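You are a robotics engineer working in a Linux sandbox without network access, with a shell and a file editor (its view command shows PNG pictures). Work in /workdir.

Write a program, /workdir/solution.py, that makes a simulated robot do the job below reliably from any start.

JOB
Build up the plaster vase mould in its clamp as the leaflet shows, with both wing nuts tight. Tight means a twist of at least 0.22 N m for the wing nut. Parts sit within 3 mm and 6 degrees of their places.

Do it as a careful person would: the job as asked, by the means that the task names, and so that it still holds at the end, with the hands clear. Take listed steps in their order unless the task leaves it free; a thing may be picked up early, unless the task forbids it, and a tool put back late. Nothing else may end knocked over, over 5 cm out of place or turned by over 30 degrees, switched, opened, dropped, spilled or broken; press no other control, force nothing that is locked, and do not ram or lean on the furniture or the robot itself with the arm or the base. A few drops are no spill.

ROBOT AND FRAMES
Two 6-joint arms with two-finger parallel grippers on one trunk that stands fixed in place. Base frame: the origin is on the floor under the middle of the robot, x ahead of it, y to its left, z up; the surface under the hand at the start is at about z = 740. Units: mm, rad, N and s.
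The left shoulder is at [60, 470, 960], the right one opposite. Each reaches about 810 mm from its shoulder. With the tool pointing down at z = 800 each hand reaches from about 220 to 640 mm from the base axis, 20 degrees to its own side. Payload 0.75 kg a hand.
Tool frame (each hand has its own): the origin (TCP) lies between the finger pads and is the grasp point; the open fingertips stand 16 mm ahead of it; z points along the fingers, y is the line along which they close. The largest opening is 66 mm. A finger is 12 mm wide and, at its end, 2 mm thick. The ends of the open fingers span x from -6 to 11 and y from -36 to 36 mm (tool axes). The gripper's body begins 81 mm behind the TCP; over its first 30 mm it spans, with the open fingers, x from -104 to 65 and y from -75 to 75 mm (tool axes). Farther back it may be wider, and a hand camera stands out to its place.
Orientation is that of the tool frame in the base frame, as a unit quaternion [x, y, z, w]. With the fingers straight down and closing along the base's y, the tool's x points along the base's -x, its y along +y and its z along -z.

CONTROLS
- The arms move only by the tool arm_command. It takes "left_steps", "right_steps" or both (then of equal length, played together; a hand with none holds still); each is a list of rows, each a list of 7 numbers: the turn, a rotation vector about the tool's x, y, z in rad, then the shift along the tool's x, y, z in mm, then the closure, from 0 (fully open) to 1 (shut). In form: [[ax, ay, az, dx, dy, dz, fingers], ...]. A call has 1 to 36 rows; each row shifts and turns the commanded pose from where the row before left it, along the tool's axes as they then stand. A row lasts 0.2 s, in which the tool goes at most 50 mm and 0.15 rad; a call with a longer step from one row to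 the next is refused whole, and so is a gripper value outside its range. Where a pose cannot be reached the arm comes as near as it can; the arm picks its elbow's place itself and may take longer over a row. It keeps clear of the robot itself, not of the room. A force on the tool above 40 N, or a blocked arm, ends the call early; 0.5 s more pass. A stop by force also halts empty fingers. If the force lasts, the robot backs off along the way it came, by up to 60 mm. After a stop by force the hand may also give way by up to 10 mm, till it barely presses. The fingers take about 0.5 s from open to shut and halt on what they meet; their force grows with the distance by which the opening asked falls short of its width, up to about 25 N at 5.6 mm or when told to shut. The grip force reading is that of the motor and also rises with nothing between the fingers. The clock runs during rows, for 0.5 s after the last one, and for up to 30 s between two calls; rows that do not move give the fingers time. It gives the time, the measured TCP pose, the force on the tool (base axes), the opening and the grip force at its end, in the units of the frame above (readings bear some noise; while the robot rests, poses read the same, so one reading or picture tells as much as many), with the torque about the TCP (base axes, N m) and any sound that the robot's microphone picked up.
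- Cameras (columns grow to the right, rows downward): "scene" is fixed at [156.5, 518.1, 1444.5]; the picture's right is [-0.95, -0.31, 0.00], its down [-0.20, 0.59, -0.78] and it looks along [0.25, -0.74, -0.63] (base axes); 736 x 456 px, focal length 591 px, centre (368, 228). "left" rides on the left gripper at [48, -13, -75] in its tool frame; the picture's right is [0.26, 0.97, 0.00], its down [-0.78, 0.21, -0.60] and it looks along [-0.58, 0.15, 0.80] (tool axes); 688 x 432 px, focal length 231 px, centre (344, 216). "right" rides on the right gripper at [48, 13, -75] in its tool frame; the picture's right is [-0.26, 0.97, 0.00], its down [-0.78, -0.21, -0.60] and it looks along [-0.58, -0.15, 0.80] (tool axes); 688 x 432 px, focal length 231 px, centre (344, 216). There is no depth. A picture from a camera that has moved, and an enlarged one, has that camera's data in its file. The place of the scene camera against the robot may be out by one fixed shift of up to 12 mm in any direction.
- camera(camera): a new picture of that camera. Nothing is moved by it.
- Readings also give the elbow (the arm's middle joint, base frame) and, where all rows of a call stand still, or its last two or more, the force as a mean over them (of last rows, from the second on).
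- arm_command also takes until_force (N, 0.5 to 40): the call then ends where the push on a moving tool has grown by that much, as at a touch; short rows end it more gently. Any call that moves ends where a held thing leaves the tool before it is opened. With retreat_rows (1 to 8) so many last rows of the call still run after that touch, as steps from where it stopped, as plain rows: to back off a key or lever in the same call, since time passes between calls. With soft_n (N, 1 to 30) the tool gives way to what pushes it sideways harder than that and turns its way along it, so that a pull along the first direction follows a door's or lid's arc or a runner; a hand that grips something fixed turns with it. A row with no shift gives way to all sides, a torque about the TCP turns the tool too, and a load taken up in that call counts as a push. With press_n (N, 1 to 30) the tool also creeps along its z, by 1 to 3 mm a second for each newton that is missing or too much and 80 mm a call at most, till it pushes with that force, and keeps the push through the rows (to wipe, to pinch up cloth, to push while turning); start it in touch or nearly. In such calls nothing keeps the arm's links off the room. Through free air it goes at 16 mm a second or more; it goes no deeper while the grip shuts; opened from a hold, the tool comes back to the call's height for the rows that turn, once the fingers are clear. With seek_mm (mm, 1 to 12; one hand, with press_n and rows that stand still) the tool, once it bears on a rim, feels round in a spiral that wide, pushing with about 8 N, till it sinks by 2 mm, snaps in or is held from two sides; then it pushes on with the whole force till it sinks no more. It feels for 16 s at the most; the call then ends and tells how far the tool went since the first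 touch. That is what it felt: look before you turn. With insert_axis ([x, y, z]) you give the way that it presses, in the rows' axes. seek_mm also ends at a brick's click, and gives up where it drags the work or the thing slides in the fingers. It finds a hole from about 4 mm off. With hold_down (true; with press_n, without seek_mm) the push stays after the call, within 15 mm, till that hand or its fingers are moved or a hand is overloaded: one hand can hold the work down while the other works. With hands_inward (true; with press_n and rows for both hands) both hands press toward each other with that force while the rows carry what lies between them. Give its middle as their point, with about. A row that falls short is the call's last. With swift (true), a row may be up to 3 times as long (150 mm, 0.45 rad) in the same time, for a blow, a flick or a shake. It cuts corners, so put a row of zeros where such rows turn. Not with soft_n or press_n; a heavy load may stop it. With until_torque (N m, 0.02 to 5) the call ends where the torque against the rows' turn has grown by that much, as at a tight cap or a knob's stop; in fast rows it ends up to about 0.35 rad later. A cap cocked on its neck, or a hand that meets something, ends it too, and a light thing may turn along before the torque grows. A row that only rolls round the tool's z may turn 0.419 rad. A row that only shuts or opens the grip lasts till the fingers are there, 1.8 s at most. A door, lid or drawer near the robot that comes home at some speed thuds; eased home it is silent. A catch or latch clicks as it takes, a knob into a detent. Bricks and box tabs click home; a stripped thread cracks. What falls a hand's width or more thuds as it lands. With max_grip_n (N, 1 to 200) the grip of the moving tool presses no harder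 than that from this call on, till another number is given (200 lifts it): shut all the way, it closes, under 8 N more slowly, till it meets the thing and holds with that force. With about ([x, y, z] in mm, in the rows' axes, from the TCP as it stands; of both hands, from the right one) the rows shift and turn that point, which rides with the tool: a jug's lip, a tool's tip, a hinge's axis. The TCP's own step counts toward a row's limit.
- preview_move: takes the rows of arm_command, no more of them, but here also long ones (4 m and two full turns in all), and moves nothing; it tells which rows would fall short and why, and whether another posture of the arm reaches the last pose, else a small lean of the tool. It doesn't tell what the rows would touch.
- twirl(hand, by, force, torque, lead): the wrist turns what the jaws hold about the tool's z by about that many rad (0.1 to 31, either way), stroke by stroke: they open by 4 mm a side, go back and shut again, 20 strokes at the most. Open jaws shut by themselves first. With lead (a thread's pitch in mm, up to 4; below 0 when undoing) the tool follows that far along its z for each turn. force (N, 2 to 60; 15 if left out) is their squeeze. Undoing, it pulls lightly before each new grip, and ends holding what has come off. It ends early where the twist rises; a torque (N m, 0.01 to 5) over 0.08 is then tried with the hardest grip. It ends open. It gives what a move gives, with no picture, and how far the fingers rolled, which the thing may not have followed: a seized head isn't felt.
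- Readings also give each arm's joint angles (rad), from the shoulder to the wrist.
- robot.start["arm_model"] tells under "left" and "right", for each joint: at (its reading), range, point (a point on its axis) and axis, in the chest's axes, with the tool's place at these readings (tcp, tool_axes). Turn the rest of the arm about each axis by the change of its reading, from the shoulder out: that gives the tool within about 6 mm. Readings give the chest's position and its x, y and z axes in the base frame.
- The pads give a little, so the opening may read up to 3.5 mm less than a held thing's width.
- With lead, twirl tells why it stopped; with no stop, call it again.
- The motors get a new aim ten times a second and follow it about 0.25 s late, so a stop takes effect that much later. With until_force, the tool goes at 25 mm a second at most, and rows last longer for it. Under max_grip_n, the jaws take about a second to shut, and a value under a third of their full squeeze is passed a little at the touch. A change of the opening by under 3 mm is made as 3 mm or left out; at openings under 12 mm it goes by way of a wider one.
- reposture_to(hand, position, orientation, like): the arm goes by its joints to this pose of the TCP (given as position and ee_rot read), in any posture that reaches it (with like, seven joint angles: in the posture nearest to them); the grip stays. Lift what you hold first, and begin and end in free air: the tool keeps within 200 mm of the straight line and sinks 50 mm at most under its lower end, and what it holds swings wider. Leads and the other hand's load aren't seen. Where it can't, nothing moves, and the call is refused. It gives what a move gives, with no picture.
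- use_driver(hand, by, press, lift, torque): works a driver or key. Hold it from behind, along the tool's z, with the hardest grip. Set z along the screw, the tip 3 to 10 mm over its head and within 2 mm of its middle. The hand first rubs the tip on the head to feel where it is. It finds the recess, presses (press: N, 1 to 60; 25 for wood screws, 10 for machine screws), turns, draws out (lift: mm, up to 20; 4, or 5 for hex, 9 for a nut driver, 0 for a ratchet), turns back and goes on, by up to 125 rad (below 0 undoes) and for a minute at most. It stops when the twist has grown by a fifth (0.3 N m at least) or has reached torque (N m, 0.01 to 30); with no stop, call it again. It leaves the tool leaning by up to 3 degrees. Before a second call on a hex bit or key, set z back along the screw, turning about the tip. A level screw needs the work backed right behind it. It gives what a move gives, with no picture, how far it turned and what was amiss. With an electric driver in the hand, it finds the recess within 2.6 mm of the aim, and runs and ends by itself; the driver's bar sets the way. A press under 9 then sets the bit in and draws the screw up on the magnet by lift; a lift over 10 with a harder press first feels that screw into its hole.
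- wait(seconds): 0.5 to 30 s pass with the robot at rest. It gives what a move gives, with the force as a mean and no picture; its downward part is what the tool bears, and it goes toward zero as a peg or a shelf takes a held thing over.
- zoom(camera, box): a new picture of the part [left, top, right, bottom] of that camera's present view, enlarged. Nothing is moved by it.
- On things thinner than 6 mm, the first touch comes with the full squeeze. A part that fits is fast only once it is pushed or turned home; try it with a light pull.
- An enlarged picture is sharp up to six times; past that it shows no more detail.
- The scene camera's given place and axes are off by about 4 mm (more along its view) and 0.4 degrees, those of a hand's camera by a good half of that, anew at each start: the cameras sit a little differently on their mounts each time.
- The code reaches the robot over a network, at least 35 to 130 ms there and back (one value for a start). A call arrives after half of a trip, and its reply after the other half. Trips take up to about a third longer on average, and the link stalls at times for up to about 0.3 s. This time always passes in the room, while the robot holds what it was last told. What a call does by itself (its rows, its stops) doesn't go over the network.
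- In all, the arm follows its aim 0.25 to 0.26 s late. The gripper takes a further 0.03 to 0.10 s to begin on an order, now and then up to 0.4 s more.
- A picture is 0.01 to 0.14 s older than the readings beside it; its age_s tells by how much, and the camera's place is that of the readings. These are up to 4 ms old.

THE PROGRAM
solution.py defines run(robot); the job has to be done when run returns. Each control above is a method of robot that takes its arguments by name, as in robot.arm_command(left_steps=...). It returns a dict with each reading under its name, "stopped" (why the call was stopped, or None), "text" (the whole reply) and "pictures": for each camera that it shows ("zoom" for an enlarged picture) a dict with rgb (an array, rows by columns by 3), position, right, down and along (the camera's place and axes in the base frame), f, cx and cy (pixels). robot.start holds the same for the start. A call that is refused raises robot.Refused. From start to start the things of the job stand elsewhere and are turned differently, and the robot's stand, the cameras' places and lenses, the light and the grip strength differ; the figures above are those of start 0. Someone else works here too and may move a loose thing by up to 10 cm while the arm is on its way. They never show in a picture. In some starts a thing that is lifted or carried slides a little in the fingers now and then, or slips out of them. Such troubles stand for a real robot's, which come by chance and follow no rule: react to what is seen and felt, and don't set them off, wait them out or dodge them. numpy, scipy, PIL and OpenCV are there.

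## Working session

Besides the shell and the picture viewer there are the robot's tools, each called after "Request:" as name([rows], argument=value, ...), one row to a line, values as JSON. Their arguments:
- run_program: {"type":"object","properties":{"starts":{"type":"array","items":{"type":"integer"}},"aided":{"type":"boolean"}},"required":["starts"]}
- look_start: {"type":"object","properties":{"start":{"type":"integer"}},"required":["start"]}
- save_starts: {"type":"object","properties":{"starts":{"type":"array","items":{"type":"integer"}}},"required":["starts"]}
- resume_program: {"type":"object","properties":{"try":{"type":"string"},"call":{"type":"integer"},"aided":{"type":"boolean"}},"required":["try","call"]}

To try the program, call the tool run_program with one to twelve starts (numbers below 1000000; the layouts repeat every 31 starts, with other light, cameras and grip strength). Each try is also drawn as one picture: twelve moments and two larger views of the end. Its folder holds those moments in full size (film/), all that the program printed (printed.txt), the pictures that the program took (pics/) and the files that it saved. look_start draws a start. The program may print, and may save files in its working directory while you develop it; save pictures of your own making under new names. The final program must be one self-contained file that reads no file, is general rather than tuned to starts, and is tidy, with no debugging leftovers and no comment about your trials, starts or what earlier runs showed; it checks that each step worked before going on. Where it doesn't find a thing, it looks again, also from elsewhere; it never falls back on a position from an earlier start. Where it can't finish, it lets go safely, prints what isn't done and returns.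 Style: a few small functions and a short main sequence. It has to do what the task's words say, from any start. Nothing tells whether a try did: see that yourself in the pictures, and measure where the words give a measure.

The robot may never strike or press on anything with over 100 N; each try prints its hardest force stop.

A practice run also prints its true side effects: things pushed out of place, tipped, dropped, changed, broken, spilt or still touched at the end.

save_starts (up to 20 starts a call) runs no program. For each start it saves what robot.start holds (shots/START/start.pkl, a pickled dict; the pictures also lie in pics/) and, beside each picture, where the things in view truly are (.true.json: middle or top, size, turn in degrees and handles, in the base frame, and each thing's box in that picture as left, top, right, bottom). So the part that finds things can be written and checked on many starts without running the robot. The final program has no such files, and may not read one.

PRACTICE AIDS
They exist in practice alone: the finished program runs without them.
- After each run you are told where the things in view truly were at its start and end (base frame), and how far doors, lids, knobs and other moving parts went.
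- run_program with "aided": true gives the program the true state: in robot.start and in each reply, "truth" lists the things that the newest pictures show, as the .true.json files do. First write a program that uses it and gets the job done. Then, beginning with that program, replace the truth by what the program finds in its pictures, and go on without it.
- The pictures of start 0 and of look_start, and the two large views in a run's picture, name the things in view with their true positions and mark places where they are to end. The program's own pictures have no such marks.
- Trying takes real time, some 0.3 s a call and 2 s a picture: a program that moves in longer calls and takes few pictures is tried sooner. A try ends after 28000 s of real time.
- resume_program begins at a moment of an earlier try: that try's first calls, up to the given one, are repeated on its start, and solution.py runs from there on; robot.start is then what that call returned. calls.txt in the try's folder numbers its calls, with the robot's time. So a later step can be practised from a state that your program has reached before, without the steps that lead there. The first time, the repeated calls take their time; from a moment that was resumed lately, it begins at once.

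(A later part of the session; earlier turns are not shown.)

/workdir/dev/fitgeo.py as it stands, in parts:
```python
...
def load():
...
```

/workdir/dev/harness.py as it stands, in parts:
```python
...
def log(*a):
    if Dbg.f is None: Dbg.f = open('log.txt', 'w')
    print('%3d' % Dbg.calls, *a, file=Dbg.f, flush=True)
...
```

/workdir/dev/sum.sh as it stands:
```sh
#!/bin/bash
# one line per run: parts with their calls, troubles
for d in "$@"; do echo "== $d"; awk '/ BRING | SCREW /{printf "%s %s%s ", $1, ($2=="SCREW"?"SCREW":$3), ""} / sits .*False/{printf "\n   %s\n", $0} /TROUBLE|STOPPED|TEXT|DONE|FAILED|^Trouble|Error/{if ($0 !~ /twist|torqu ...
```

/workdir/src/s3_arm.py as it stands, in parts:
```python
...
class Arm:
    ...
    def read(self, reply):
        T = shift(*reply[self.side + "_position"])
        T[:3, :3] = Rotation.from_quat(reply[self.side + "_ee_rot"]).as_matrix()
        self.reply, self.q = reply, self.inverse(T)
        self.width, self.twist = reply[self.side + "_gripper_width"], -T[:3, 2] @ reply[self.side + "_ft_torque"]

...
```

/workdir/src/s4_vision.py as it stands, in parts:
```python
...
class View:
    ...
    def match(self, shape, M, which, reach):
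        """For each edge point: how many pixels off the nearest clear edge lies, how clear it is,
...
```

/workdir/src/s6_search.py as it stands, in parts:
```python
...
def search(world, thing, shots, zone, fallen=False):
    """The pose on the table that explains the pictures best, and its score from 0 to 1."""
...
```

Request:
run_program(starts=[32,34,45,36,44,48,35,40,41,43,46,49], aided=true)

```text
start 32: the program ran to its end; ended at 1915 s after 714 calls; force stops 0; side effects: none; picture: runs/034_start32/film.png
truly, at the start (base frame, mm): plaster foot piece middle [546.0, -283.0, 754.0], turned 92.0 degrees; plaster mould half middle [568.0, 117.0, 780.0], turned 34.0 degrees; plaster mould half middle [447.0, 111.0, 780.0], turned 126.0 degrees; mould band middle [353.0, -256.0, 748.0], turned -116.0 degrees; plaster pouring collar middle [328.0, 111.0, 754.0], turned -86.0 degrees; clamp bar middle [330.0, -45.0, 747.0], turned -84.0 degrees; wing nut middle [577.0, -83.0, 748.0], turned -152.0 degrees; wing nut middle [328.0, 177.0, 748.0], turned -124.0 degrees; firing rod middle [405.0, 261.0, 763.0], turned 0.0 degrees; firing rod middle [405.0, 301.0, 763.0], turned 0.0 degrees; drilled post middle [545.0, 300.0, 838.0], turned -90.0 degrees; rod rest middle [450.0, 300.0, 753.0], turned -90.0 degrees; firing rod middle [405.0, 341.0, 763.0], turned 0.0 degrees
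truly, at the end (base frame, mm): plaster foot piece middle [491.0, -81.0, 772.0], turned 90.0 degrees; plaster mould half middle [509.0, -80.0, 816.0], turned -90.0 degrees; plaster mould half middle [473.0, -81.0, 816.0], turned 91.0 degrees; mould band middle [491.0, -80.0, 829.0], turned 90.0 degrees; plaster pouring collar middle [491.0, -80.0, 863.0], turned -138.0 degrees; clamp bar middle [490.0, -79.0, 885.0], turned 89.0 degrees; wing nut middle [490.0, -162.0, 903.0], turned 65.0 degrees; wing nut middle [490.0, 2.0, 903.0], turned -39.0 degrees; firing rod middle [405.0, 341.0, 763.0], turned 0.0 degrees; firing rod middle [405.0, 301.0, 763.0], turned 0.0 degrees; firing rod middle [405.0, 261.0, 763.0], turned 0.0 degrees; square foot middle [470.0, 460.0, 759.0], turned -90.0 degrees; drilled post middle [545.0, 300.0, 838.0], turned -90.0 degrees; rod rest middle [450.0, 300.0, 753.0], turned -90.0 degrees
The mould is built up in its clamp and both wing nuts are tight.

start 34: the program ran to its end; ended at 2020 s after 842 calls; force stops 1, the hardest at 40 N; side effects: none; picture: runs/034_start34/film.png
truly, at the start (base frame, mm): plaster foot piece middle [553.0, -277.0, 754.0], turned -102.0 degrees; plaster mould half middle [548.0, 121.0, 780.0], turned -98.0 degrees; plaster mould half middle [465.0, 127.0, 780.0], turned 103.0 degrees; mould band middle [340.0, -315.0, 748.0], turned 19.0 degrees; plaster pouring collar middle [303.0, 187.0, 754.0], turned 4.0 degrees; clamp bar middle [317.0, -77.0, 747.0], turned -87.0 degrees; wing nut middle [311.0, 128.0, 748.0], turned 9.0 degrees; wing nut middle [383.0, 6.0, 748.0], turned 59.0 degrees; firing rod middle [405.0, 260.0, 763.0], turned 0.0 degrees; firing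 rod middle [405.0, 300.0, 763.0], turned 0.0 degrees; drilled post middle [545.0, 300.0, 838.0], turned -90.0 degrees; firing rod middle [405.0, 340.0, 763.0], turned 0.0 degrees; rod rest middle [450.0, 300.0, 753.0], turned -90.0 degrees; mould leaflet middle [722.0, -130.0, 873.0], turned -90.0 degrees; square foot middle [470.0, 460.0, 759.0], turned -90.0 degrees
truly, at the end (base frame, mm): plaster foot piece middle [489.0, -81.0, 772.0], turned -90.0 degrees; plaster mould half middle [507.0, -81.0, 816.0], turned -90.0 degrees; plaster mould half middle [470.0, -81.0, 816.0], turned 90.0 degrees; mould band middle [489.0, -81.0, 829.0], turned 90.0 degrees; plaster pouring collar middle [487.0, -82.0, 863.0], turned 161.0 degrees; clamp bar middle [489.0, -79.0, 885.0], turned 90.0 degrees; wing nut middle [490.0, 2.0, 903.0], turned 142.0 degrees; wing nut middle [490.0, -162.0, 903.0], turned 170.0 degrees; firing rod middle [405.0, 340.0, 763.0], turned 0.0 degrees; firing rod middle [405.0, 300.0, 763.0], turned 0.0 degrees; firing rod middle [405.0, 260.0, 763.0], turned 0.0 degrees; square foot middle [470.0, 460.0, 759.0], turned -90.0 degrees; drilled post middle [545.0, 300.0, 838.0], turned -90.0 degrees; rod rest middle [450.0, 300.0, 753.0], turned -90.0 degrees
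The mould is built up in its clamp and both wing nuts are tight.

start 45: the program ran to its end; ended at 1863 s after 745 calls; force stops 0; side effects: none; picture: runs/034_start45/film.png
truly, at the start (base frame, mm): plaster foot piece middle [477.0, -275.0, 754.0], turned 160.0 degrees; plaster mould half middle [480.0, 195.0, 780.0], turned -179.0 degrees; plaster mould half middle [425.0, 109.0, 780.0], turned 66.0 degrees; mould band middle [280.0, -277.0, 748.0], turned -176.0 degrees; plaster pouring collar middle [326.0, 109.0, 754.0], turned -157.0 degrees; clamp bar middle [306.0, -68.0, 747.0], turned -106.0 degrees; wing nut middle [562.0, -86.0, 748.0], turned 104.0 degrees; wing nut middle [514.0, 82.0, 748.0], turned 144.0 degrees; firing rod middle [355.0, 261.0, 763.0], turned 0.0 degrees; drilled post middle [495.0, 300.0, 838.0], turned -90.0 degrees; firing rod middle [355.0, 301.0, 763.0], turned 0.0 degrees; firing rod middle [355.0, 341.0, 763.0], turned 0.0 degrees; rod rest middle [400.0, 300.0, 753.0], turned -90.0 degrees; square foot middle [420.0, 460.0, 759.0], turned -90.0 degrees
truly, at the end (base frame, mm): plaster foot piece middle [439.0, -81.0, 772.0], turned -90.0 degrees; plaster mould half middle [456.0, -81.0, 816.0], turned -90.0 degrees; plaster mould half middle [420.0, -81.0, 816.0], turned 89.0 degrees; mould band middle [438.0, -81.0, 829.0], turned -90.0 degrees; plaster pouring collar middle [437.0, -82.0, 863.0], turned -163.0 degrees; clamp bar middle [440.0, -80.0, 885.0], turned -91.0 degrees; wing nut middle [440.0, -162.0, 903.0], turned 141.0 degrees; wing nut middle [440.0, 2.0, 903.0], turned 146.0 degrees; firing rod middle [355.0, 341.0, 763.0], turned 0.0 degrees; square foot middle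 [420.0, 460.0, 759.0], turned -90.0 degrees; drilled post middle [495.0, 300.0, 838.0], turned -90.0 degrees; rod rest middle [400.0, 300.0, 753.0], turned -90.0 degrees; bead board middle [400.0, 630.0, 746.0], turned -90.0 degrees
The mould is built up in its clamp and both wing nuts are tight.

start 36: the program ran to its end; ended at 1765 s after 681 calls; force stops 0; side effects: none; picture: runs/034_start36/film.png
truly, at the start (base frame, mm): plaster foot piece middle [518.0, -220.0, 754.0], turned -3.0 degrees; plaster mould half middle [534.0, 228.0, 780.0], turned 15.0 degrees; plaster mould half middle [355.0, 188.0, 780.0], turned 144.0 degrees; mould band middle [302.0, -197.0, 748.0], turned -19.0 degrees; plaster pouring collar middle [551.0, 125.0, 754.0], turned 136.0 degrees; clamp bar middle [295.0, 18.0, 747.0], turned 86.0 degrees; wing nut middle [270.0, 228.0, 748.0], turned 117.0 degrees; wing nut middle [546.0, 16.0, 748.0], turned -123.0 degrees; drilled post middle [495.0, 350.0, 838.0], turned -90.0 degrees; firing rod middle [355.0, 311.0, 763.0], turned 0.0 degrees; firing rod middle [355.0, 351.0, 763.0], turned 0.0 degrees; rod rest middle [400.0, 350.0, 753.0], turned -90.0 degrees; firing rod middle [355.0, 391.0, 763.0], turned 0.0 degrees; square foot middle [420.0, 510.0, 759.0], turned -90.0 degrees; mould leaflet middle [713.0, -82.0, 873.0], turned -89.0 degrees
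truly, at the end (base frame, mm): plaster foot piece middle [440.0, -30.0, 772.0], turned 89.0 degrees; plaster mould half middle [457.0, -30.0, 816.0], turned -90.0 degrees; plaster mould half middle [420.0, -30.0, 816.0], turned 90.0 degrees; mould band middle [439.0, -30.0, 829.0], turned 90.0 degrees; plaster pouring collar middle [438.0, -29.0, 863.0], turned 89.0 degrees; clamp bar middle [440.0, -30.0, 885.0], turned 90.0 degrees; wing nut middle [440.0, 52.0, 903.0], turned -7.0 degrees; wing nut middle [440.0, -112.0, 903.0], turned 128.0 degrees; firing rod middle [355.0, 391.0, 763.0], turned 0.0 degrees; firing rod middle [355.0, 351.0, 763.0], turned 0.0 degrees; firing rod middle [355.0, 311.0, 763.0], turned 0.0 degrees; drilled post middle [495.0, 350.0, 838.0], turned -90.0 degrees; rod rest middle [400.0, 350.0, 753.0], turned -90.0 degrees; square foot middle [420.0, 510.0, 759.0], turned -90.0 degrees
truly, parts that move: brown post carton left top flap turns from 90 (shut) to 0 (open) degrees: 0 at the start, 0 to 0 on the way, 0 at the end; brown post carton back top flap turns from 90 (shut) to 0 (open) degrees: 0 at the start, 0 to 0 on the way, 0 at the end
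The mould is built up in its clamp and both wing nuts are tight.

start 44: the program ran to its end; ended at 2252 s after 950 calls; force stops 0; side effects: none; picture: runs/034_start44/film.png
truly, at the start (base frame, mm): plaster foot piece middle [509.0, -224.0, 754.0], turned 72.0 degrees; plaster mould half middle [580.0, 16.0, 780.0], turned -95.0 degrees; plaster mould half middle [414.0, 200.0, 780.0], turned -82.0 degrees; mould band middle [345.0, -202.0, 748.0], turned -97.0 degrees; plaster pouring collar middle [295.0, 161.0, 754.0], turned 57.0 degrees; clamp bar middle [296.0, -16.0, 747.0], turned -104.0 degrees; wing nut middle [587.0, -118.0, 748.0], turned 173.0 degrees; wing nut middle [362.0, -296.0, 748.0], turned 153.0 degrees; firing rod middle [355.0, 311.0, 763.0], turned 0.0 degrees; drilled post middle [495.0, 350.0, 838.0], turned -90.0 degrees; firing rod middle [355.0, 351.0, 763.0], turned 0.0 degrees; rod rest middle [400.0, 350.0, 753.0], turned -90.0 degrees; firing rod middle [355.0, 391.0, 763.0], turned 0.0 degrees; mould leaflet middle [737.0, -86.0, 873.0], turned -87.0 degrees
truly, at the end (base frame, mm): plaster foot piece middle [439.0, -29.0, 772.0], turned -90.0 degrees; plaster mould half middle [457.0, -29.0, 816.0], turned -90.0 degrees; plaster mould half middle [420.0, -29.0, 816.0], turned 90.0 degrees; mould band middle [439.0, -29.0, 829.0], turned 90.0 degrees; plaster pouring collar middle [438.0, -29.0, 863.0], turned 41.0 degrees; clamp bar middle [439.0, -30.0, 885.0], turned -90.0 degrees; wing nut middle [440.0, 52.0, 903.0], turned -2.0 degrees; wing nut middle [440.0, -112.0, 903.0], turned 155.0 degrees; drilled post middle [495.0, 350.0, 838.0], turned -90.0 degrees; rod rest middle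 [400.0, 350.0, 753.0], turned -90.0 degrees; square foot middle [420.0, 510.0, 759.0], turned -90.0 degrees
The mould is built up in its clamp and both wing nuts are tight.

start 48: the program ran to its end; ended at 2233 s after 991 calls; force stops 0; side effects: none; picture: runs/034_start48/film.png
truly, at the start (base frame, mm): plaster foot piece middle [628.0, -331.0, 754.0], turned -51.0 degrees; plaster mould half middle [668.0, 120.0, 780.0], turned -96.0 degrees; plaster mould half middle [531.0, 124.0, 780.0], turned -73.0 degrees; mould band middle [476.0, -299.0, 748.0], turned -97.0 degrees; plaster pouring collar middle [430.0, 131.0, 754.0], turned -170.0 degrees; clamp bar middle [384.0, -100.0, 747.0], turned 68.0 degrees; wing nut middle [401.0, 49.0, 748.0], turned -84.0 degrees; wing nut middle [365.0, -259.0, 748.0], turned -52.0 degrees; firing rod middle [455.0, 211.0, 763.0], turned 0.0 degrees; firing rod middle [455.0, 251.0, 763.0], turned 0.0 degrees; firing rod middle [455.0, 291.0, 763.0], turned 0.0 degrees; rod rest middle [500.0, 250.0, 753.0], turned -90.0 degrees; drilled post middle [595.0, 250.0, 838.0], turned -90.0 degrees
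truly, at the end (base frame, mm): plaster foot piece middle [541.0, -129.0, 772.0], turned -90.0 degrees; plaster mould half middle [560.0, -129.0, 816.0], turned -90.0 degrees; plaster mould half middle [523.0, -129.0, 816.0], turned 90.0 degrees; mould band middle [542.0, -129.0, 829.0], turned 90.0 degrees; plaster pouring collar middle [543.0, -129.0, 863.0], turned 108.0 degrees; clamp bar middle [540.0, -130.0, 885.0], turned -89.0 degrees; wing nut middle [540.0, -48.0, 903.0], turned 137.0 degrees; wing nut middle [540.0, -212.0, 903.0], turned 66.0 degrees; firing rod middle [455.0, 211.0, 763.0], turned 0.0 degrees
truly, parts that move: brown post carton front top flap turns from 90 (shut) to 0 (open) degrees: 0 at the start, 0 to 0 on the way, 0 at the end
The mould is built up in its clamp and both wing nuts are tight.

start 35: the program ran to its end; ended at 1946 s after 757 calls; force stops 0; side effects: none; picture: runs/034_start35/film.png
truly, at the start (base frame, mm): plaster foot piece middle [476.0, -231.0, 754.0], turned -108.0 degrees; plaster mould half middle [472.0, 143.0, 780.0], turned 57.0 degrees; plaster mould half middle [374.0, 211.0, 780.0], turned 93.0 degrees; mould band middle [312.0, -244.0, 748.0], turned -96.0 degrees; plaster pouring collar middle [555.0, 241.0, 754.0], turned 178.0 degrees; clamp bar middle [253.0, 58.0, 747.0], turned -85.0 degrees; wing nut middle [387.0, 119.0, 748.0], turned -155.0 degrees; wing nut middle [300.0, -102.0, 748.0], turned 115.0 degrees; firing rod middle [355.0, 311.0, 763.0], turned 0.0 degrees; drilled post middle [495.0, 350.0, 838.0], turned -90.0 degrees; firing rod middle [355.0, 351.0, 763.0], turned 0.0 degrees; firing rod middle [355.0, 391.0, 763.0], turned 0.0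 degrees; rod rest middle [400.0, 350.0, 753.0], turned -90.0 degrees; mould leaflet middle [661.0, -86.0, 873.0], turned -88.0 degrees
truly, at the end (base frame, mm): plaster foot piece middle [440.0, -30.0, 772.0], turned 90.0 degrees; plaster mould half middle [422.0, -30.0, 816.0], turned 90.0 degrees; mould band middle [441.0, -30.0, 829.0], turned -89.0 degrees; plaster pouring collar middle [441.0, -30.0, 863.0], turned 45.0 degrees; clamp bar middle [441.0, -29.0, 885.0], turned -90.0 degrees; wing nut middle [440.0, 52.0, 903.0], turned 27.0 degrees; wing nut middle [440.0, -112.0, 903.0], turned 34.0 degrees; firing rod middle [355.0, 391.0, 763.0], turned 0.0 degrees; firing rod middle [355.0, 351.0, 763.0], turned 0.0 degrees; firing rod middle [355.0, 311.0, 763.0], turned 0.0 degrees; drilled post middle [495.0, 350.0, 838.0], turned -90.0 degrees; rod rest middle [400.0, 350.0, 753.0], turned -90.0 degrees; square foot middle [420.0, 510.0, 759.0], turned -90.0 degrees
The mould is built up in its clamp and both wing nuts are tight.

start 40: the program ran to its end; ended at 1763 s after 673 calls; force stops 0; side effects: none; picture: runs/034_start40/film.png
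truly, at the start (base frame, mm): plaster foot piece middle [509.0, -202.0, 754.0], turned 83.0 degrees; plaster mould half middle [515.0, 197.0, 780.0], turned -39.0 degrees; plaster mould half middle [524.0, 287.0, 780.0], turned 3.0 degrees; mould band middle [301.0, -195.0, 748.0], turned 69.0 degrees; plaster pouring collar middle [360.0, 208.0, 754.0], turned -23.0 degrees; clamp bar middle [266.0, 0.0, 747.0], turned -92.0 degrees; wing nut middle [331.0, 129.0, 748.0], turned 4.0 degrees; wing nut middle [335.0, 282.0, 748.0], turned 126.0 degrees; mould leaflet middle [698.0, -27.0, 873.0], turned -90.0 degrees; firing rod middle [355.0, 361.0, 763.0], turned 0.0 degrees; drilled post middle [495.0, 400.0, 838.0], turned -90.0 degrees; firing rod middle [355.0, 401.0, 763.0], turned 0.0 degrees
truly, at the end (base frame, mm): plaster foot piece middle [440.0, 20.0, 772.0], turned 90.0 degrees; plaster mould half middle [421.0, 20.0, 816.0], turned 90.0 degrees; plaster mould half middle [457.0, 20.0, 816.0], turned -90.0 degrees; mould band middle [439.0, 20.0, 829.0], turned -90.0 degrees; plaster pouring collar middle [437.0, 20.0, 863.0], turned 58.0 degrees; clamp bar middle [440.0, 20.0, 885.0], turned -91.0 degrees; wing nut middle [440.0, -62.0, 903.0], turned 110.0 degrees; wing nut middle [440.0, 102.0, 903.0], turned -22.0 degrees; firing rod middle [355.0, 401.0, 763.0], turned 0.0 degrees; firing rod middle [355.0, 441.0, 763.0], turned 0.0 degrees; firing rod middle [355.0, 361.0, 763.0], turned 0.0 degrees; drilled post middle [495.0, 400.0, 838.0], turned -90.0 degrees; rod rest middle [400.0, 400.0, 753.0], turned -90.0 degrees; square foot middle [420.0, 560.0, 759.0], turned -90.0 degrees
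The mould is built up in its clamp and both wing nuts are tight.

start 41: the program ran to its end; ended at 1787 s after 706 calls; force stops 0; side effects: none; picture: runs/034_start41/film.png
truly, at the start (base frame, mm): plaster foot piece middle [567.0, -197.0, 754.0], turned -106.0 degrees; plaster mould half middle [566.0, 163.0, 780.0], turned 149.0 degrees; plaster mould half middle [451.0, 273.0, 780.0], turned 124.0 degrees; mould band middle [396.0, -195.0, 748.0], turned 100.0 degrees; plaster pouring collar middle [318.0, 186.0, 754.0], turned -75.0 degrees; clamp bar middle [330.0, 6.0, 747.0], turned -105.0 degrees; wing nut middle [367.0, 273.0, 748.0], turned 74.0 degrees; wing nut middle [417.0, 126.0, 748.0], turned 51.0 degrees; drilled post middle [545.0, 400.0, 838.0], turned -90.0 degrees; firing rod middle [405.0, 360.0, 763.0], turned 0.0 degrees; firing rod middle [405.0, 400.0, 763.0], turned 0.0 degrees; firing rod middle [405.0, 440.0, 763.0], turned 0.0 degrees; rod rest middle [450.0, 400.0, 753.0], turned -90.0 degrees; square foot middle [470.0, 560.0, 759.0], turned -90.0 degrees; mould leaflet middle [743.0, -39.0, 873.0], turned -93.0 degrees
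truly, at the end (base frame, mm): plaster foot piece middle [489.0, 21.0, 772.0], turned -90.0 degrees; plaster mould half middle [508.0, 20.0, 816.0], turned -90.0 degrees; plaster mould half middle [471.0, 21.0, 816.0], turned 91.0 degrees; mould band middle [490.0, 20.0, 829.0], turned -90.0 degrees; plaster pouring collar middle [489.0, 21.0, 863.0], turned -164.0 degrees; clamp bar middle [490.0, 21.0, 885.0], turned -91.0 degrees; wing nut middle [490.0, 102.0, 903.0], turned 20.0 degrees; wing nut middle [490.0, -62.0, 903.0], turned 134.0 degrees; firing rod middle [405.0, 400.0, 763.0], turned 0.0 degrees; firing rod middle [405.0, 360.0, 763.0], turned 0.0 degrees; firing rod middle [405.0, 440.0, 763.0], turned 0.0 degrees; drilled post middle [545.0, 400.0, 838.0], turned -90.0 degrees; rod rest middle [450.0, 400.0, 753.0], turned -90.0 degrees; square foot middle [470.0, 560.0, 759.0], turned -90.0 degrees
truly, parts that move: brown post carton left top flap turns from 90 (shut) to 0 (open) degrees: 0 at the start, 0 to 0 on the way, 0 at the end
The mould is built up in its clamp and both wing nuts are tight.

start 43: the program ran to its end; ended at 2027 s after 786 calls; force stops 0; side effects: none; picture: runs/034_start43/film.png
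truly, at the start (base frame, mm): plaster foot piece middle [523.0, -260.0, 754.0], turned -89.0 degrees; plaster mould half middle [496.0, 165.0, 780.0], turned 21.0 degrees; plaster mould half middle [403.0, 105.0, 780.0], turned 86.0 degrees; mould band middle [385.0, -286.0, 748.0], turned -73.0 degrees; plaster pouring collar middle [304.0, 157.0, 754.0], turned 105.0 degrees; clamp bar middle [358.0, -78.0, 747.0], turned -93.0 degrees; wing nut middle [621.0, -192.0, 748.0], turned -83.0 degrees; wing nut middle [581.0, -129.0, 748.0], turned -82.0 degrees; firing rod middle [405.0, 260.0, 763.0], turned 0.0 degrees; firing rod middle [405.0, 300.0, 763.0], turned 0.0 degrees; drilled post middle [545.0, 300.0, 838.0], turned -90.0 degrees; firing rod middle [405.0, 340.0, 763.0], turned 0.0 degrees; rod rest middle [450.0, 300.0, 753.0], turned -90.0 degrees
truly, at the end (base frame, mm): plaster foot piece middle [489.0, -81.0, 772.0], turned 90.0 degrees; plaster mould half middle [507.0, -81.0, 816.0], turned -91.0 degrees; plaster mould half middle [470.0, -82.0, 816.0], turned 90.0 degrees; mould band middle [488.0, -82.0, 829.0], turned 90.0 degrees; plaster pouring collar middle [489.0, -81.0, 863.0], turned 20.0 degrees; clamp bar middle [489.0, -79.0, 885.0], turned 90.0 degrees; wing nut middle [490.0, -162.0, 903.0], turned 169.0 degrees; wing nut middle [490.0, 2.0, 903.0], turned 139.0 degrees; firing rod middle [405.0, 340.0, 763.0], turned 0.0 degrees; firing rod middle [405.0, 300.0, 763.0], turned 0.0 degrees; firing rod middle [405.0, 260.0, 763.0], turned 0.0 degrees; square foot middle [470.0, 460.0, 759.0], turned -90.0 degrees; drilled post middle [545.0, 300.0, 838.0], turned -90.0 degrees; rod rest middle [450.0, 300.0, 753.0], turned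 -90.0 degrees
The mould is built up in its clamp and both wing nuts are tight.

start 46: the program ran to its end; ended at 1656 s after 676 calls; force stops 0; side effects: none; picture: runs/034_start46/film.png
truly, at the start (base frame, mm): plaster foot piece middle [536.0, -151.0, 754.0], turned -25.0 degrees; plaster mould half middle [516.0, 210.0, 780.0], turned 60.0 degrees; plaster mould half middle [388.0, 187.0, 780.0], turned -25.0 degrees; mould band middle [343.0, -164.0, 748.0], turned -87.0 degrees; plaster pouring collar middle [378.0, 287.0, 754.0], turned -114.0 degrees; clamp bar middle [302.0, 10.0, 747.0], turned -83.0 degrees; wing nut middle [306.0, -244.0, 748.0], turned 0.0 degrees; wing nut middle [301.0, 166.0, 748.0], turned -2.0 degrees; firing rod middle [405.0, 360.0, 763.0], turned 0.0 degrees; firing rod middle [405.0, 400.0, 763.0], turned 0.0 degrees
truly, at the end (base frame, mm): plaster foot piece middle [490.0, 19.0, 772.0], turned 90.0 degrees; plaster mould half middle [472.0, 20.0, 816.0], turned 90.0 degrees; mould band middle [491.0, 20.0, 829.0], turned 90.0 degrees; plaster pouring collar middle [490.0, 21.0, 863.0], turned 150.0 degrees; clamp bar middle [490.0, 21.0, 885.0], turned -91.0 degrees; wing nut middle [490.0, -62.0, 903.0], turned 121.0 degrees; wing nut middle [490.0, 102.0, 903.0], turned 23.0 degrees; firing rod middle [405.0, 400.0, 763.0], turned 0.0 degrees; firing rod middle [405.0, 440.0, 763.0], turned 0.0 degrees; firing rod middle [405.0, 360.0, 763.0], turned 0.0 degrees; drilled post middle [545.0, 400.0, 838.0], turned -90.0 degrees; rod rest middle [450.0, 400.0, 753.0], turned -90.0 degrees; square foot middle [470.0, 560.0, 759.0], turned -90.0 degrees
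The mould is built up in its clamp and both wing nuts are tight.

start 49: the program ran to its end; ended at 1975 s after 812 calls; force stops 4, the hardest at 40 N; side effects: none; picture: runs/034_start49/film.png
truly, at the start (base frame, mm): plaster foot piece middle [473.0, -347.0, 754.0], turned -180.0 degrees; plaster mould half middle [539.0, 79.0, 780.0], turned 140.0 degrees; plaster mould half middle [398.0, 50.0, 780.0], turned -85.0 degrees; mould band middle [292.0, -297.0, 748.0], turned -83.0 degrees; plaster pouring collar middle [559.0, -119.0, 754.0], turned -9.0 degrees; clamp bar middle [258.0, -58.0, 747.0], turned -97.0 degrees; wing nut middle [308.0, -200.0, 748.0], turned 60.0 degrees; wing nut middle [334.0, 110.0, 748.0], turned -108.0 degrees; firing rod middle [355.0, 210.0, 763.0], turned 0.0 degrees; drilled post middle [495.0, 250.0, 838.0], turned -90.0 degrees; firing rod middle [355.0, 250.0, 763.0], turned 0.0 degrees; rod rest middle [400.0, 250.0, 753.0], turned -90.0 degrees; firing rod middle [355.0, 290.0, 763.0], turned 0.0 degrees
truly, at the end (base frame, mm): plaster foot piece middle [441.0, -131.0, 772.0], turned -90.0 degrees; plaster mould half middle [460.0, -131.0, 816.0], turned -90.0 degrees; plaster mould half middle [423.0, -131.0, 816.0], turned 90.0 degrees; mould band middle [441.0, -132.0, 829.0], turned 90.0 degrees; plaster pouring collar middle [442.0, -131.0, 863.0], turned -126.0 degrees; clamp bar middle [439.0, -130.0, 885.0], turned -90.0 degrees; wing nut middle [440.0, -212.0, 903.0], turned 5.0 degrees; wing nut middle [440.0, -48.0, 903.0], turned -172.0 degrees; firing rod middle [355.0, 290.0, 763.0], turned 0.0 degrees; square foot middle [420.0, 410.0, 759.0], turned -90.0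 degrees; firing rod middle [355.0, 250.0, 763.0], turned 0.0 degrees; firing rod middle [355.0, 210.0, 763.0], turned 0.0 degrees; drilled post middle [495.0, 250.0, 838.0], turned -90.0 degrees; rod rest middle [400.0, 250.0, 753.0], turned -90.0 degrees; bead board middle [400.0, 580.0, 746.0], turned -90.0 degrees
truly, parts that move: brown post carton back top flap turns from 90 (shut) to 0 (open) degrees: 0 at the start, 0 to 0 on the way, 0 at the end; brown post carton front top flap turns from 90 (shut) to 0 (open) degrees: 0 at the start, 0 to 0 on the way, 0 at the end; brown post carton left top flap turns from 90 (shut) to 0 (open) degrees: 0 at the start, 0 to 0 on the way, 0 at the end
The mould is built up in its clamp and both wing nuts are tight.
```

```bash
cd /workdir; export OMP_NUM_THREADS=1 OPENBLAS_NUM_THREADS=1; dev/sum.sh 034_start{32,34,45,36,44,48,35,40,41,43,46,49}; python3 - <<'E'
import pickle
s,p,t=pickle.load(open('/workdir/runs/034_start34/ov/%s'%sorted(__import__('os').listdir('/workdir/runs/034_start34/ov'))[-2],'rb'))
for x in t: print(x)
E
```

```text
== 034_start32
22 wing 45 foot 80 mould 155 mould 246 mould 248 band 281 collar 311 bar 351 wing 394 SCREW 503 wing 
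   520 TROUBLE the wing nut is not where it was
   522 TROUBLE the wing nut is not where it was
   524 TROUBLE the wing nut is not where it was
574 SCREW 696 wing 700 SCREW 
   712 DONE

== 034_start34
21 foot 56 mould 
    61 TROUBLE the mould half is not where it was
135 mould 204 mould 225 band 254 collar 307 bar 363 wing 409 SCREW 520 wing 570 SCREW 
   683 STOPPED arm_command stopped in row 6 (right hand): the force on the tool passed its limit at 40 N (the readings are from after
821 wing 823 SCREW 
   837 STOPPED arm_command stopped in row 4 (right hand): the held thing left the tool; the commanded pose is now the measured one
   840 DONE

== 034_start45
21 wing 44 wing 67 foot 122 mould 176 mould 
   181 TROUBLE the mould half is not where it was
268 mould 281 band 312 collar 341 bar 373 wing 
   381 TEXT left hand out of reach, approached as far as the arm can: row 3 (row 3: the arm would meet the robot's body; short by 3.0
420 SCREW 529 wing 587 SCREW 
   717 TROUBLE the wing nut is not where it was
729 wing 731 SCREW 
   743 DONE

== 034_start36
21 collar 40 wing 
    51 TROUBLE the wing nut is not where it was
70 foot 103 mould 137 mould 178 mould 196 band 224 collar 258 bar 319 wing 
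   327 TEXT left hand out of reach, approached as far as the arm can: row 3 (row 3: the arm would meet the robot's body; short by 3.0
362 SCREW 474 wing 
   513 TROUBLE the wing nut is not where it was
541 SCREW 
   657 STOPPED arm_command stopped in row 3 (left hand): the held thing left the tool; the commanded pose is now the measured one
660 wing 662 SCREW 
   679 DONE

== 034_start44
22 wing 43 foot 88 mould 
   101 TROUBLE the fingers missed the mould half
   112 TROUBLE found no clear way for the left arm
   114 TROUBLE found no clear way for the left arm
   116 TROUBLE found no clear way for the left arm
   118 TROUBLE found no clear way for the left arm
   120 TROUBLE found no clear way for the left arm
165 mould 213 mould 228 band 261 collar 
   272 STOPPED arm_command stopped in row 7 (left hand): the held thing left the tool; the commanded pose is now the measured one
   274 TROUBLE the left arm was stopped: stopped in row 7 (left hand): the held thing left the tool; the commanded pose is now the me
   297 TROUBLE the collar is not where it was
   310 STOPPED arm_command stopped in row 5 (right hand): the held thing left the tool; the commanded pose is now the measured one
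   312 TROUBLE the right arm was stopped: stopped in row 5 (right hand): the held thing left the tool; the commanded pose is now the 
362 bar 392 wing 454 SCREW 575 wing 655 SCREW 928 wing 930 SCREW 
   948 DONE

== 034_start48
21 foot 69 mould 
    84 TROUBLE the fingers missed the mould half
    94 TROUBLE the fingers missed the mould half
155 mould 
   194 TROUBLE the mould half has slid in the fingers
245 mould 247 band 276 collar 309 bar 339 wing 
   366 STOPPED arm_command stopped in row 6 (left hand): the held thing left the tool; the commanded pose is now the measured one
   368 TROUBLE the left arm was stopped: stopped in row 6 (left hand): the held thing left the tool; the commanded pose is now the me
429 SCREW 556 wing 613 SCREW 975 wing 977 SCREW 
   989 DONE

== 034_start35
21 foot 
    25 TROUBLE the foot piece is not where it was
60 mould 
    99 TROUBLE the mould half has slid in the fingers
140 mould 180 mould 182 band 
   190 STOPPED arm_command stopped in row 7 (right hand): the held thing left the tool; the commanded pose is now the measured one
   192 TROUBLE the right arm was stopped: stopped in row 7 (right hand): the held thing left the tool; the commanded pose is now the 
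248 collar 281 bar 323 wing 367 SCREW 
   489 STOPPED arm_command stopped in row 3 (right hand): the held thing left the tool; the commanded pose is now the measured one
492 wing 
   503 STOPPED arm_command stopped in row 6 (left hand): the held thing left the tool; the commanded pose is now the measured one
   505 TROUBLE the left arm was stopped: stopped in row 6 (left hand): the held thing left the tool; the commanded pose is now the me
596 SCREW 
   733 STOPPED arm_command stopped in row 4 (left hand): the held thing left the tool; the commanded pose is now the measured one
736 wing 738 SCREW 
   755 DONE

== 034_start40
20 foot 55 mould 95 mould 
   156   sits mould half False [2.9 0.1 0.3 0.1]
191 mould 204 band 238 collar 284 bar 314 wing 355 SCREW 477 wing 539 SCREW 
   649 STOPPED arm_command stopped in row 3 (left hand): the held thing left the tool; the commanded pose is now the measured one
652 wing 654 SCREW 
   668 STOPPED arm_command stopped in row 3 (right hand): the held thing left the tool; the commanded pose is now the measured one
   671 DONE

== 034_start41
21 foot 
    25 TROUBLE the foot piece is not where it was
64 mould 122 mould 176 mould 178 band 217 collar 259 bar 290 wing 357 SCREW 
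   470 TROUBLE the wing nut is not where it was
493 wing 547 SCREW 
   682 STOPPED arm_command stopped in row 3 (left hand): the held thing left the tool; the commanded pose is now the measured one
685 wing 687 SCREW 
   704 DONE

== 034_start43
22 wing 46 wing 66 foot 101 mould 159 mould 
   211   sits mould half False [3.4 0.  0.2 0.1]
252 mould 267 band 296 collar 328 bar 361 wing 406 SCREW 510 wing 590 SCREW 
   755 TROUBLE the wing nut is not where it was
768 wing 772 SCREW 
   784 DONE

== 034_start46
21 foot 75 mould 128 mould 164 mould 166 band 206 collar 247 bar 
   249 TROUBLE the bar is not where it was
284 wing 336 SCREW 457 wing 504 SCREW 653 wing 655 SCREW 
   674 DONE

== 034_start49
22 collar 51 foot 122 mould 
   177 STOPPED arm_command stopped in row 5 (right hand): the force on the tool passed its limit at 40 N (the readings are from after
   178 STOPPED arm_command stopped in row 5 (right hand): the force on the tool passed its limit at 40 N (the readings are from after
   178 TROUBLE the right arm was stopped: stopped in row 5 (right hand): the force on the tool passed its limit at 40 N (the readings
   179 STOPPED arm_command stopped in row 6 (right hand): the force on the tool passed its limit at 40 N (the readings are from after
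   180 STOPPED arm_command stopped in row 6 (right hand): the force on the tool passed its limit at 40 N (the readings are from after
   180 TROUBLE the right arm was stopped: stopped in row 6 (right hand): the force on the tool passed its limit at 40 N (the readings
   184 TROUBLE the mould half has slid in the fingers
288 mould 331 mould 333 band 362 collar 395 bar 424 wing 486 SCREW 601 wing 656 SCREW 793 wing 795 SCREW 
   810 DONE

{'name': 'plaster foot piece', 'centre': [489.0, -81.0, 772.0], 'size': [112.0, 80.0, 29.0], 'yaw': -90.0, 'tilt': 0, 'foot_top_z': [758.0, 787.0]}
{'name': 'plaster mould half', 'centre': [507.0, -81.0, 816.0], 'size': [88.0, 44.0, 80.0], 'yaw': -90.0, 'tilt': 0, 'foot_top_z': [776.0, 856.0]}
{'name': 'plaster mould half', 'centre': [470.0, -81.0, 816.0], 'size': [88.0, 44.0, 80.0], 'yaw': 90.0, 'tilt': 0, 'foot_top_z': [776.0, 856.0]}
{'name': 'mould band', 'centre': [489.0, -81.0, 829.0], 'size': [91.0, 122.0, 16.0], 'yaw': 90.0, 'tilt': 0, 'foot_top_z': [821.0, 837.0]}
{'name': 'plaster pouring collar', 'centre': [487.0, -82.0, 863.0], 'size': [54.0, 54.0, 29.0], 'yaw': 161.0, 'tilt': 0, 'foot_top_z': [849.0, 878.0]}
{'name': 'clamp bar', 'centre': [489.0, -79.0, 885.0], 'size': [200.0, 46.0, 14.0], 'yaw': 90.0, 'tilt': 0, 'foot_top_z': [878.0, 892.0]}
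{'name': 'wing nut', 'centre': [490.0, 2.0, 903.0], 'size': [39.0, 17.0, 21.0], 'yaw': 142.0, 'tilt': 0, 'foot_top_z': [892.0, 913.0]}
{'name': 'wing nut', 'centre': [490.0, -162.0, 903.0], 'size': [39.0, 17.0, 21.0], 'yaw': 170.0, 'tilt': 0, 'foot_top_z': [892.0, 913.0]}
{'name': 'mould leaflet', 'centre': [722.0, -130.0, 873.0], 'size': [420.0, 193.0, 265.0], 'yaw': -90.0, 'tilt': 0, 'foot_top_z': [740.0, 1005.0]}
{'name': 'firing rod', 'centre': [405.0, 340.0, 763.0], 'size': [140.0, 5.0, 5.0], 'yaw': 0.0, 'tilt': 15, 'foot_top_z': [760.0, 766.0]}
{'name': 'firing rod', 'centre': [405.0, 300.0, 763.0], 'size': [140.0, 5.0, 5.0], 'yaw': 0.0, 'tilt': 15, 'foot_top_z': [760.0, 766.0]}
{'name': 'firing rod', 'centre': [405.0, 260.0, 763.0], 'size': [140.0, 5.0, 5.0], 'yaw': 0.0, 'tilt': 15, 'foot_top_z': [760.0, 766.0]}
{'name': 'square foot', 'centre': [470.0, 460.0, 759.0], 'size': [102.0, 102.0, 38.0], 'yaw': -90.0, 'tilt': 0, 'foot_top_z': [740.0, 778.0]}
{'name': 'drilled post', 'centre': [545.0, 300.0, 838.0], 'size': [30.0, 30.0, 178.0], 'yaw': -90.0, 'tilt': 0, 'foot_top_z': [749.0, 927.0]}
{'name': 'rod rest', 'centre': [450.0, 300.0, 753.0], 'size': [120.0, 260.0, 27.0], 'yaw': -90.0, 'tilt': 0, 'foot_top_z': [740.0, 767.0]}
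```

```bash
cd /workdir && export OMP_NUM_THREADS=1 OPENBLAS_NUM_THREADS=1; cat > dev/acc.py <<'E'
import pickle,sys,glob,re,numpy as np
# acc.py RUN... : true offsets of the stack from its places at each inspection, beside the estimate
lay=pickle.load(open('/workdir/dev/lay.pkl','rb'))
for run in sys.argv[1:]:
    st=int(run.split('start')[1]); print('==',run); log=open(f'/workdir/runs/{run}/log.txt').read().split('\n')
    last=pickle.load(open(sorted(glob.glob(f'/workdir/runs/{run}/ov/*.pic'))[-1],'rb'))[2]
    N=np.array([x['centre'][:2] for x in last if x['name']=='wing nut']); c=np.round(N.mean(0),-1)
    def row(t):
        o=[]
        for n,z in (('foot piece',772),('half',816),('band',829),('collar',863),('bar',885)):
            for x in t:
                if n in x['name'] and abs(x['centre'][2]-z)<3 and np.hypot(*(x['centre'][:2]-c))<45:
                    d=x['centre'][:2]-c; d[0]-=(n=='half')*18*np.sign(d[0]); o.append('%s%s(%d,%d)'%(n[:2],'' if n!='half' else 'F' if x['centre'][0]>c[0] else 'N',*d))
        return ' '.join(o)
    for l in log:
        m=re.match(r' *(\d+)   inspect (foot piece|mould half|band|collar|bar) \[(.*?)\] \[(.*?)\]',l)
        if m:
            v=[float(a) for a in m[3].split()]
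            print(m[1],m[2][:4],'est (%.1f,%.1f)'%(-v[1],v[0]),'off',m[4].split()[0],'|',row(pickle.load(open(f'/workdir/runs/{run}/ov/{int(m[1]):03d}.pic','rb'))[2]))
        elif re.search('push_home|DRAW_HOME',l): print(l[:40])
    print('end',row(last))
E
python3 dev/acc.py 034_start{34,45,48,40,43,49,44,36}
```

```text
== 034_start34
56 foot est (-0.7,-0.8) off 1.1 | fo(-1,-1)
135 moul est (-0.4,-0.2) off 0.4 | fo(-1,-1) haF(-1,0)
200   push_home True 13.2
202 moul est (0.2,-1.1) off 2.1 | fo(-1,-1) haF(1,-1) haN(0,-2)
204 moul est (-1.2,-0.4) off 0.3 | fo(-1,-1) haF(1,-1) haN(0,-2)
204   push_home False 2.3
204 DRAW_HOME  t1356
225 moul est (-1.0,0.3) off 0.9 | fo(-1,0) haF(-1,-1) haN(-2,0)
254 band est (-0.9,-0.0) off 0.8 | fo(-1,0) haF(-1,-1) haN(-2,-1) ba(-1,0)
307 coll est (0.0,-2.1) off 1.9 | fo(-1,-1) haF(-1,-1) haN(-2,-1) ba(-1,-1) co(-1,-2)
363 bar est (-0.9,1.5) off 1.8 | fo(-1,-1) haF(-1,-1) haN(-2,-1) ba(-1,-1) co(-3,-2) ba(-1,1)
end fo(-1,-1) haF(-1,-1) haN(-2,-1) ba(-1,-1) co(-3,-2) ba(-1,1)
== 034_start45
122 foot est (-1.0,-1.1) off 1.5 | fo(-1,-1)
176 moul est (-0.3,-0.5) off 0.3 | fo(-1,-1) haF(-1,-1)
264   push_home True 16.0
266 moul est (0.4,-1.1) off 2. | fo(-1,-1) haF(1,-1) haN(0,-1)
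268 moul est (-1.0,-0.5) off 0.3 | fo(-1,-1) haF(1,-1) haN(0,-1)
279   push_home True 2.2
281 moul est (-1.7,-0.5) off 0.8 | fo(-1,-1) haF(-1,-1) haN(-2,-1)
312 band est (-2.2,-0.1) off 0.8 | fo(-1,-1) haF(-2,-1) haN(-2,-1) ba(-2,0)
341 coll est (-2.5,-1.4) off 0.5 | fo(-1,-1) haF(-2,-1) haN(-2,-1) ba(-2,-1) co(-3,-2)
373 bar est (0.6,1.6) off 1.7 | fo(-1,-1) haF(-2,-1) haN(-2,-1) ba(-2,-1) co(-3,-2) ba(0,1)
end fo(-1,-1) haF(-2,-1) haN(-2,-1) ba(-2,-1) co(-3,-2) ba(0,0)
== 034_start48
69 foot est (0.8,-0.4) off 0.9 | fo(1,0)
155 moul est (1.4,0.6) off 1.6 | fo(0,1) haF(1,0)
243   push_home True 17.5
245 moul est (1.6,1.2) off 1.6 | fo(1,1) haF(2,0) haN(1,1)
247 moul est (2.4,0.6) off 2. | fo(1,1) haF(2,0) haN(1,1)
276 band est (2.0,1.0) off 0.4 | fo(1,1) haF(2,0) haN(1,1) ba(2,1)
309 coll est (3.5,1.6) off 1.9 | fo(1,1) haF(2,1) haN(1,1) ba(2,1) co(3,1)
339 bar est (0.2,0.8) off 0.9 | fo(1,1) haF(2,1) haN(1,1) ba(2,1) co(3,1) ba(0,0)
end fo(1,1) haF(2,1) haN(1,1) ba(2,1) co(3,1) ba(0,0)
== 034_start40
55 foot est (-0.0,-0.7) off 0.7 | fo(0,-1)
95 moul est (1.1,-0.2) off 1.8 | fo(-1,0) haF(1,0)
148   push_home True 14.7
150 moul est (2.1,0.6) off 3.9 | fo(1,0) haN(2,0) haF(3,0)
152 moul est (1.0,0.1) off 2.8 | fo(1,0) haN(2,0) haF(3,0)
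154 moul est (1.6,0.6) off 3.5 | fo(1,0) haN(2,0) haF(3,0)
156 moul est (1.0,0.2) off 2.9 | fo(1,0) haN(2,0) haF(3,0)
191 moul est (0.9,-0.3) off 0.5 | fo(1,0) haN(0,0) haF(3,-1)
191   push_home False 2.4
191 DRAW_HOME  t1263
204 moul est (-0.4,0.1) off 0.6 | fo(0,0) haN(-1,0) haF(-1,0)
238 band est (-0.9,0.1) off 0.4 | fo(0,0) haN(-1,0) haF(-1,0) ba(-1,-1)
284 coll est (-2.0,0.5) off 0.5 | fo(0,0) haN(-1,0) haF(-1,0) ba(-1,0) co(-3,0)
314 bar est (-1.0,0.0) off 1. | fo(0,0) haN(-1,0) haF(-1,0) ba(-1,0) co(-3,0) ba(-1,0)
end fo(0,0) haN(-1,0) haF(-1,0) ba(-1,0) co(-3,0) ba(0,0)
== 034_start43
101 foot est (0.8,0.2) off 0.8 | fo(1,0)
159 moul est (0.6,-0.3) off 0.1 | fo(1,0) haF(0,-1)
203   push_home True 16.4
205 moul est (1.9,-0.9) off 3.4 | fo(1,-1) haF(1,-1) haN(1,-1)
207 moul est (0.8,-0.1) off 2.5 | fo(1,-1) haF(1,-1) haN(1,-1)
209 moul est (1.7,-0.7) off 3.4 | fo(1,-1) haF(1,-1) haN(1,-1)
211 moul est (1.6,-0.1) off 3.4 | fo(1,-1) haF(1,-1) haN(1,-1)
252 moul est (-0.4,-0.8) off 1.1 | fo(1,-1) haF(2,-1) haN(-1,-1)
252   push_home False 4.0
252 DRAW_HOME  t1698
267 moul est (-1.2,-0.7) off 0.6 | fo(-1,-1) haF(-2,-2) haN(-3,-2)
296 band est (-1.4,-1.3) off 0.6 | fo(-1,-1) haF(-1,-2) haN(-2,-2) ba(-2,-2)
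328 coll est (-0.3,0.0) off 1.9 | fo(-1,-1) haF(-1,-1) haN(-2,-2) ba(-2,-2) co(-1,-1)
361 bar est (-1.1,1.4) off 1.8 | fo(-1,-1) haF(-1,-1) haN(-2,-2) ba(-2,-2) co(-1,-1) ba(-1,1)
end fo(-1,-1) haF(-1,-1) haN(-2,-2) ba(-2,-2) co(-1,-1) ba(-1,1)
== 034_start49
122 foot est (-1.0,-1.0) off 1.5 | fo(-1,-1)
288 moul est (-1.1,-0.8) off 0.5 | fo(-1,-1) haF(-1,-1)
329   push_home True 14.5
331 moul est (2.0,-1.1) off 1.7 | fo(1,-1) haF(2,-1) haN(1,-1)
333 moul est (1.9,-1.0) off 1.6 | fo(1,-1) haF(2,-1) haN(1,-1)
362 band est (0.8,-1.1) off 0.6 | fo(1,-1) haF(2,-1) haN(1,-1) ba(1,-2)
395 coll est (2.8,-0.9) off 1.4 | fo(1,-1) haF(2,-1) haN(1,-1) ba(1,-2) co(2,-1)
424 bar est (-0.9,0.7) off 1.2 | fo(1,-1) haF(2,-1) haN(1,-1) ba(1,-2) co(2,-1) ba(-1,0)
end fo(1,-1) haF(2,-1) haN(1,-1) ba(1,-2) co(2,-1) ba(-1,0)
== 034_start44
88 foot est (0.9,0.9) off 1.3 | fo(1,1)
165 moul est (0.8,1.2) off 1.5 | fo(-1,1) haF(1,1)
211   push_home True 10.6
213 moul est (1.0,1.3) off 1.6 | fo(0,1) haF(3,1) haN(0,1)
213   push_home False 3.6
213 DRAW_HOME  t1391
228 moul est (-1.2,1.3) off 1.4 | fo(-1,1) haF(-1,1) haN(-2,1)
261 band est (-2.2,1.1) off 0.2 | fo(-1,1) haF(-1,1) haN(-2,1) ba(-2,1)
362 coll est (-2.1,1.3) off 0.4 | fo(-1,1) haF(-1,1) haN(-2,1) ba(-1,1) co(-2,1)
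392 bar est (-0.9,-0.1) off 0.9 | fo(-1,1) haF(-1,1) haN(-2,1) ba(-1,1) co(-2,1) ba(-1,0)
end fo(-1,1) haF(-1,1) haN(-2,1) ba(-1,1) co(-2,1) ba(-1,0)
== 034_start36
103 foot est (-0.3,-0.4) off 0.5 | fo(0,0)
137 moul est (1.0,-0.3) off 1.3 | fo(0,0) haF(1,-1)
174   push_home True 13.7
176 moul est (1.2,0.1) off 2.8 | fo(0,0) haF(2,-1) haN(1,0)
178 moul est (-0.3,-0.4) off 1.7 | fo(0,0) haF(2,-1) haN(1,0)
178   push_home False 4.3
178 DRAW_HOME  t1661
196 moul est (-0.7,0.6) off 1.3 | fo(0,0) haF(-1,0) haN(-2,1)
224 band est (-1.0,0.0) off 0.7 | fo(0,0) haF(-1,0) haN(-2,0) ba(-1,0)
258 coll est (-2.1,0.5) off 0.1 | fo(0,0) haF(-1,0) haN(-2,0) ba(-1,0) co(-2,1)
319 bar est (0.3,0.1) off 0.3 | fo(0,0) haF(-1,0) haN(-2,0) ba(-1,0) co(-2,1) ba(0,0)
end fo(0,0) haF(-1,0) haN(-2,0) ba(-1,0) co(-2,1) ba(0,0)
```

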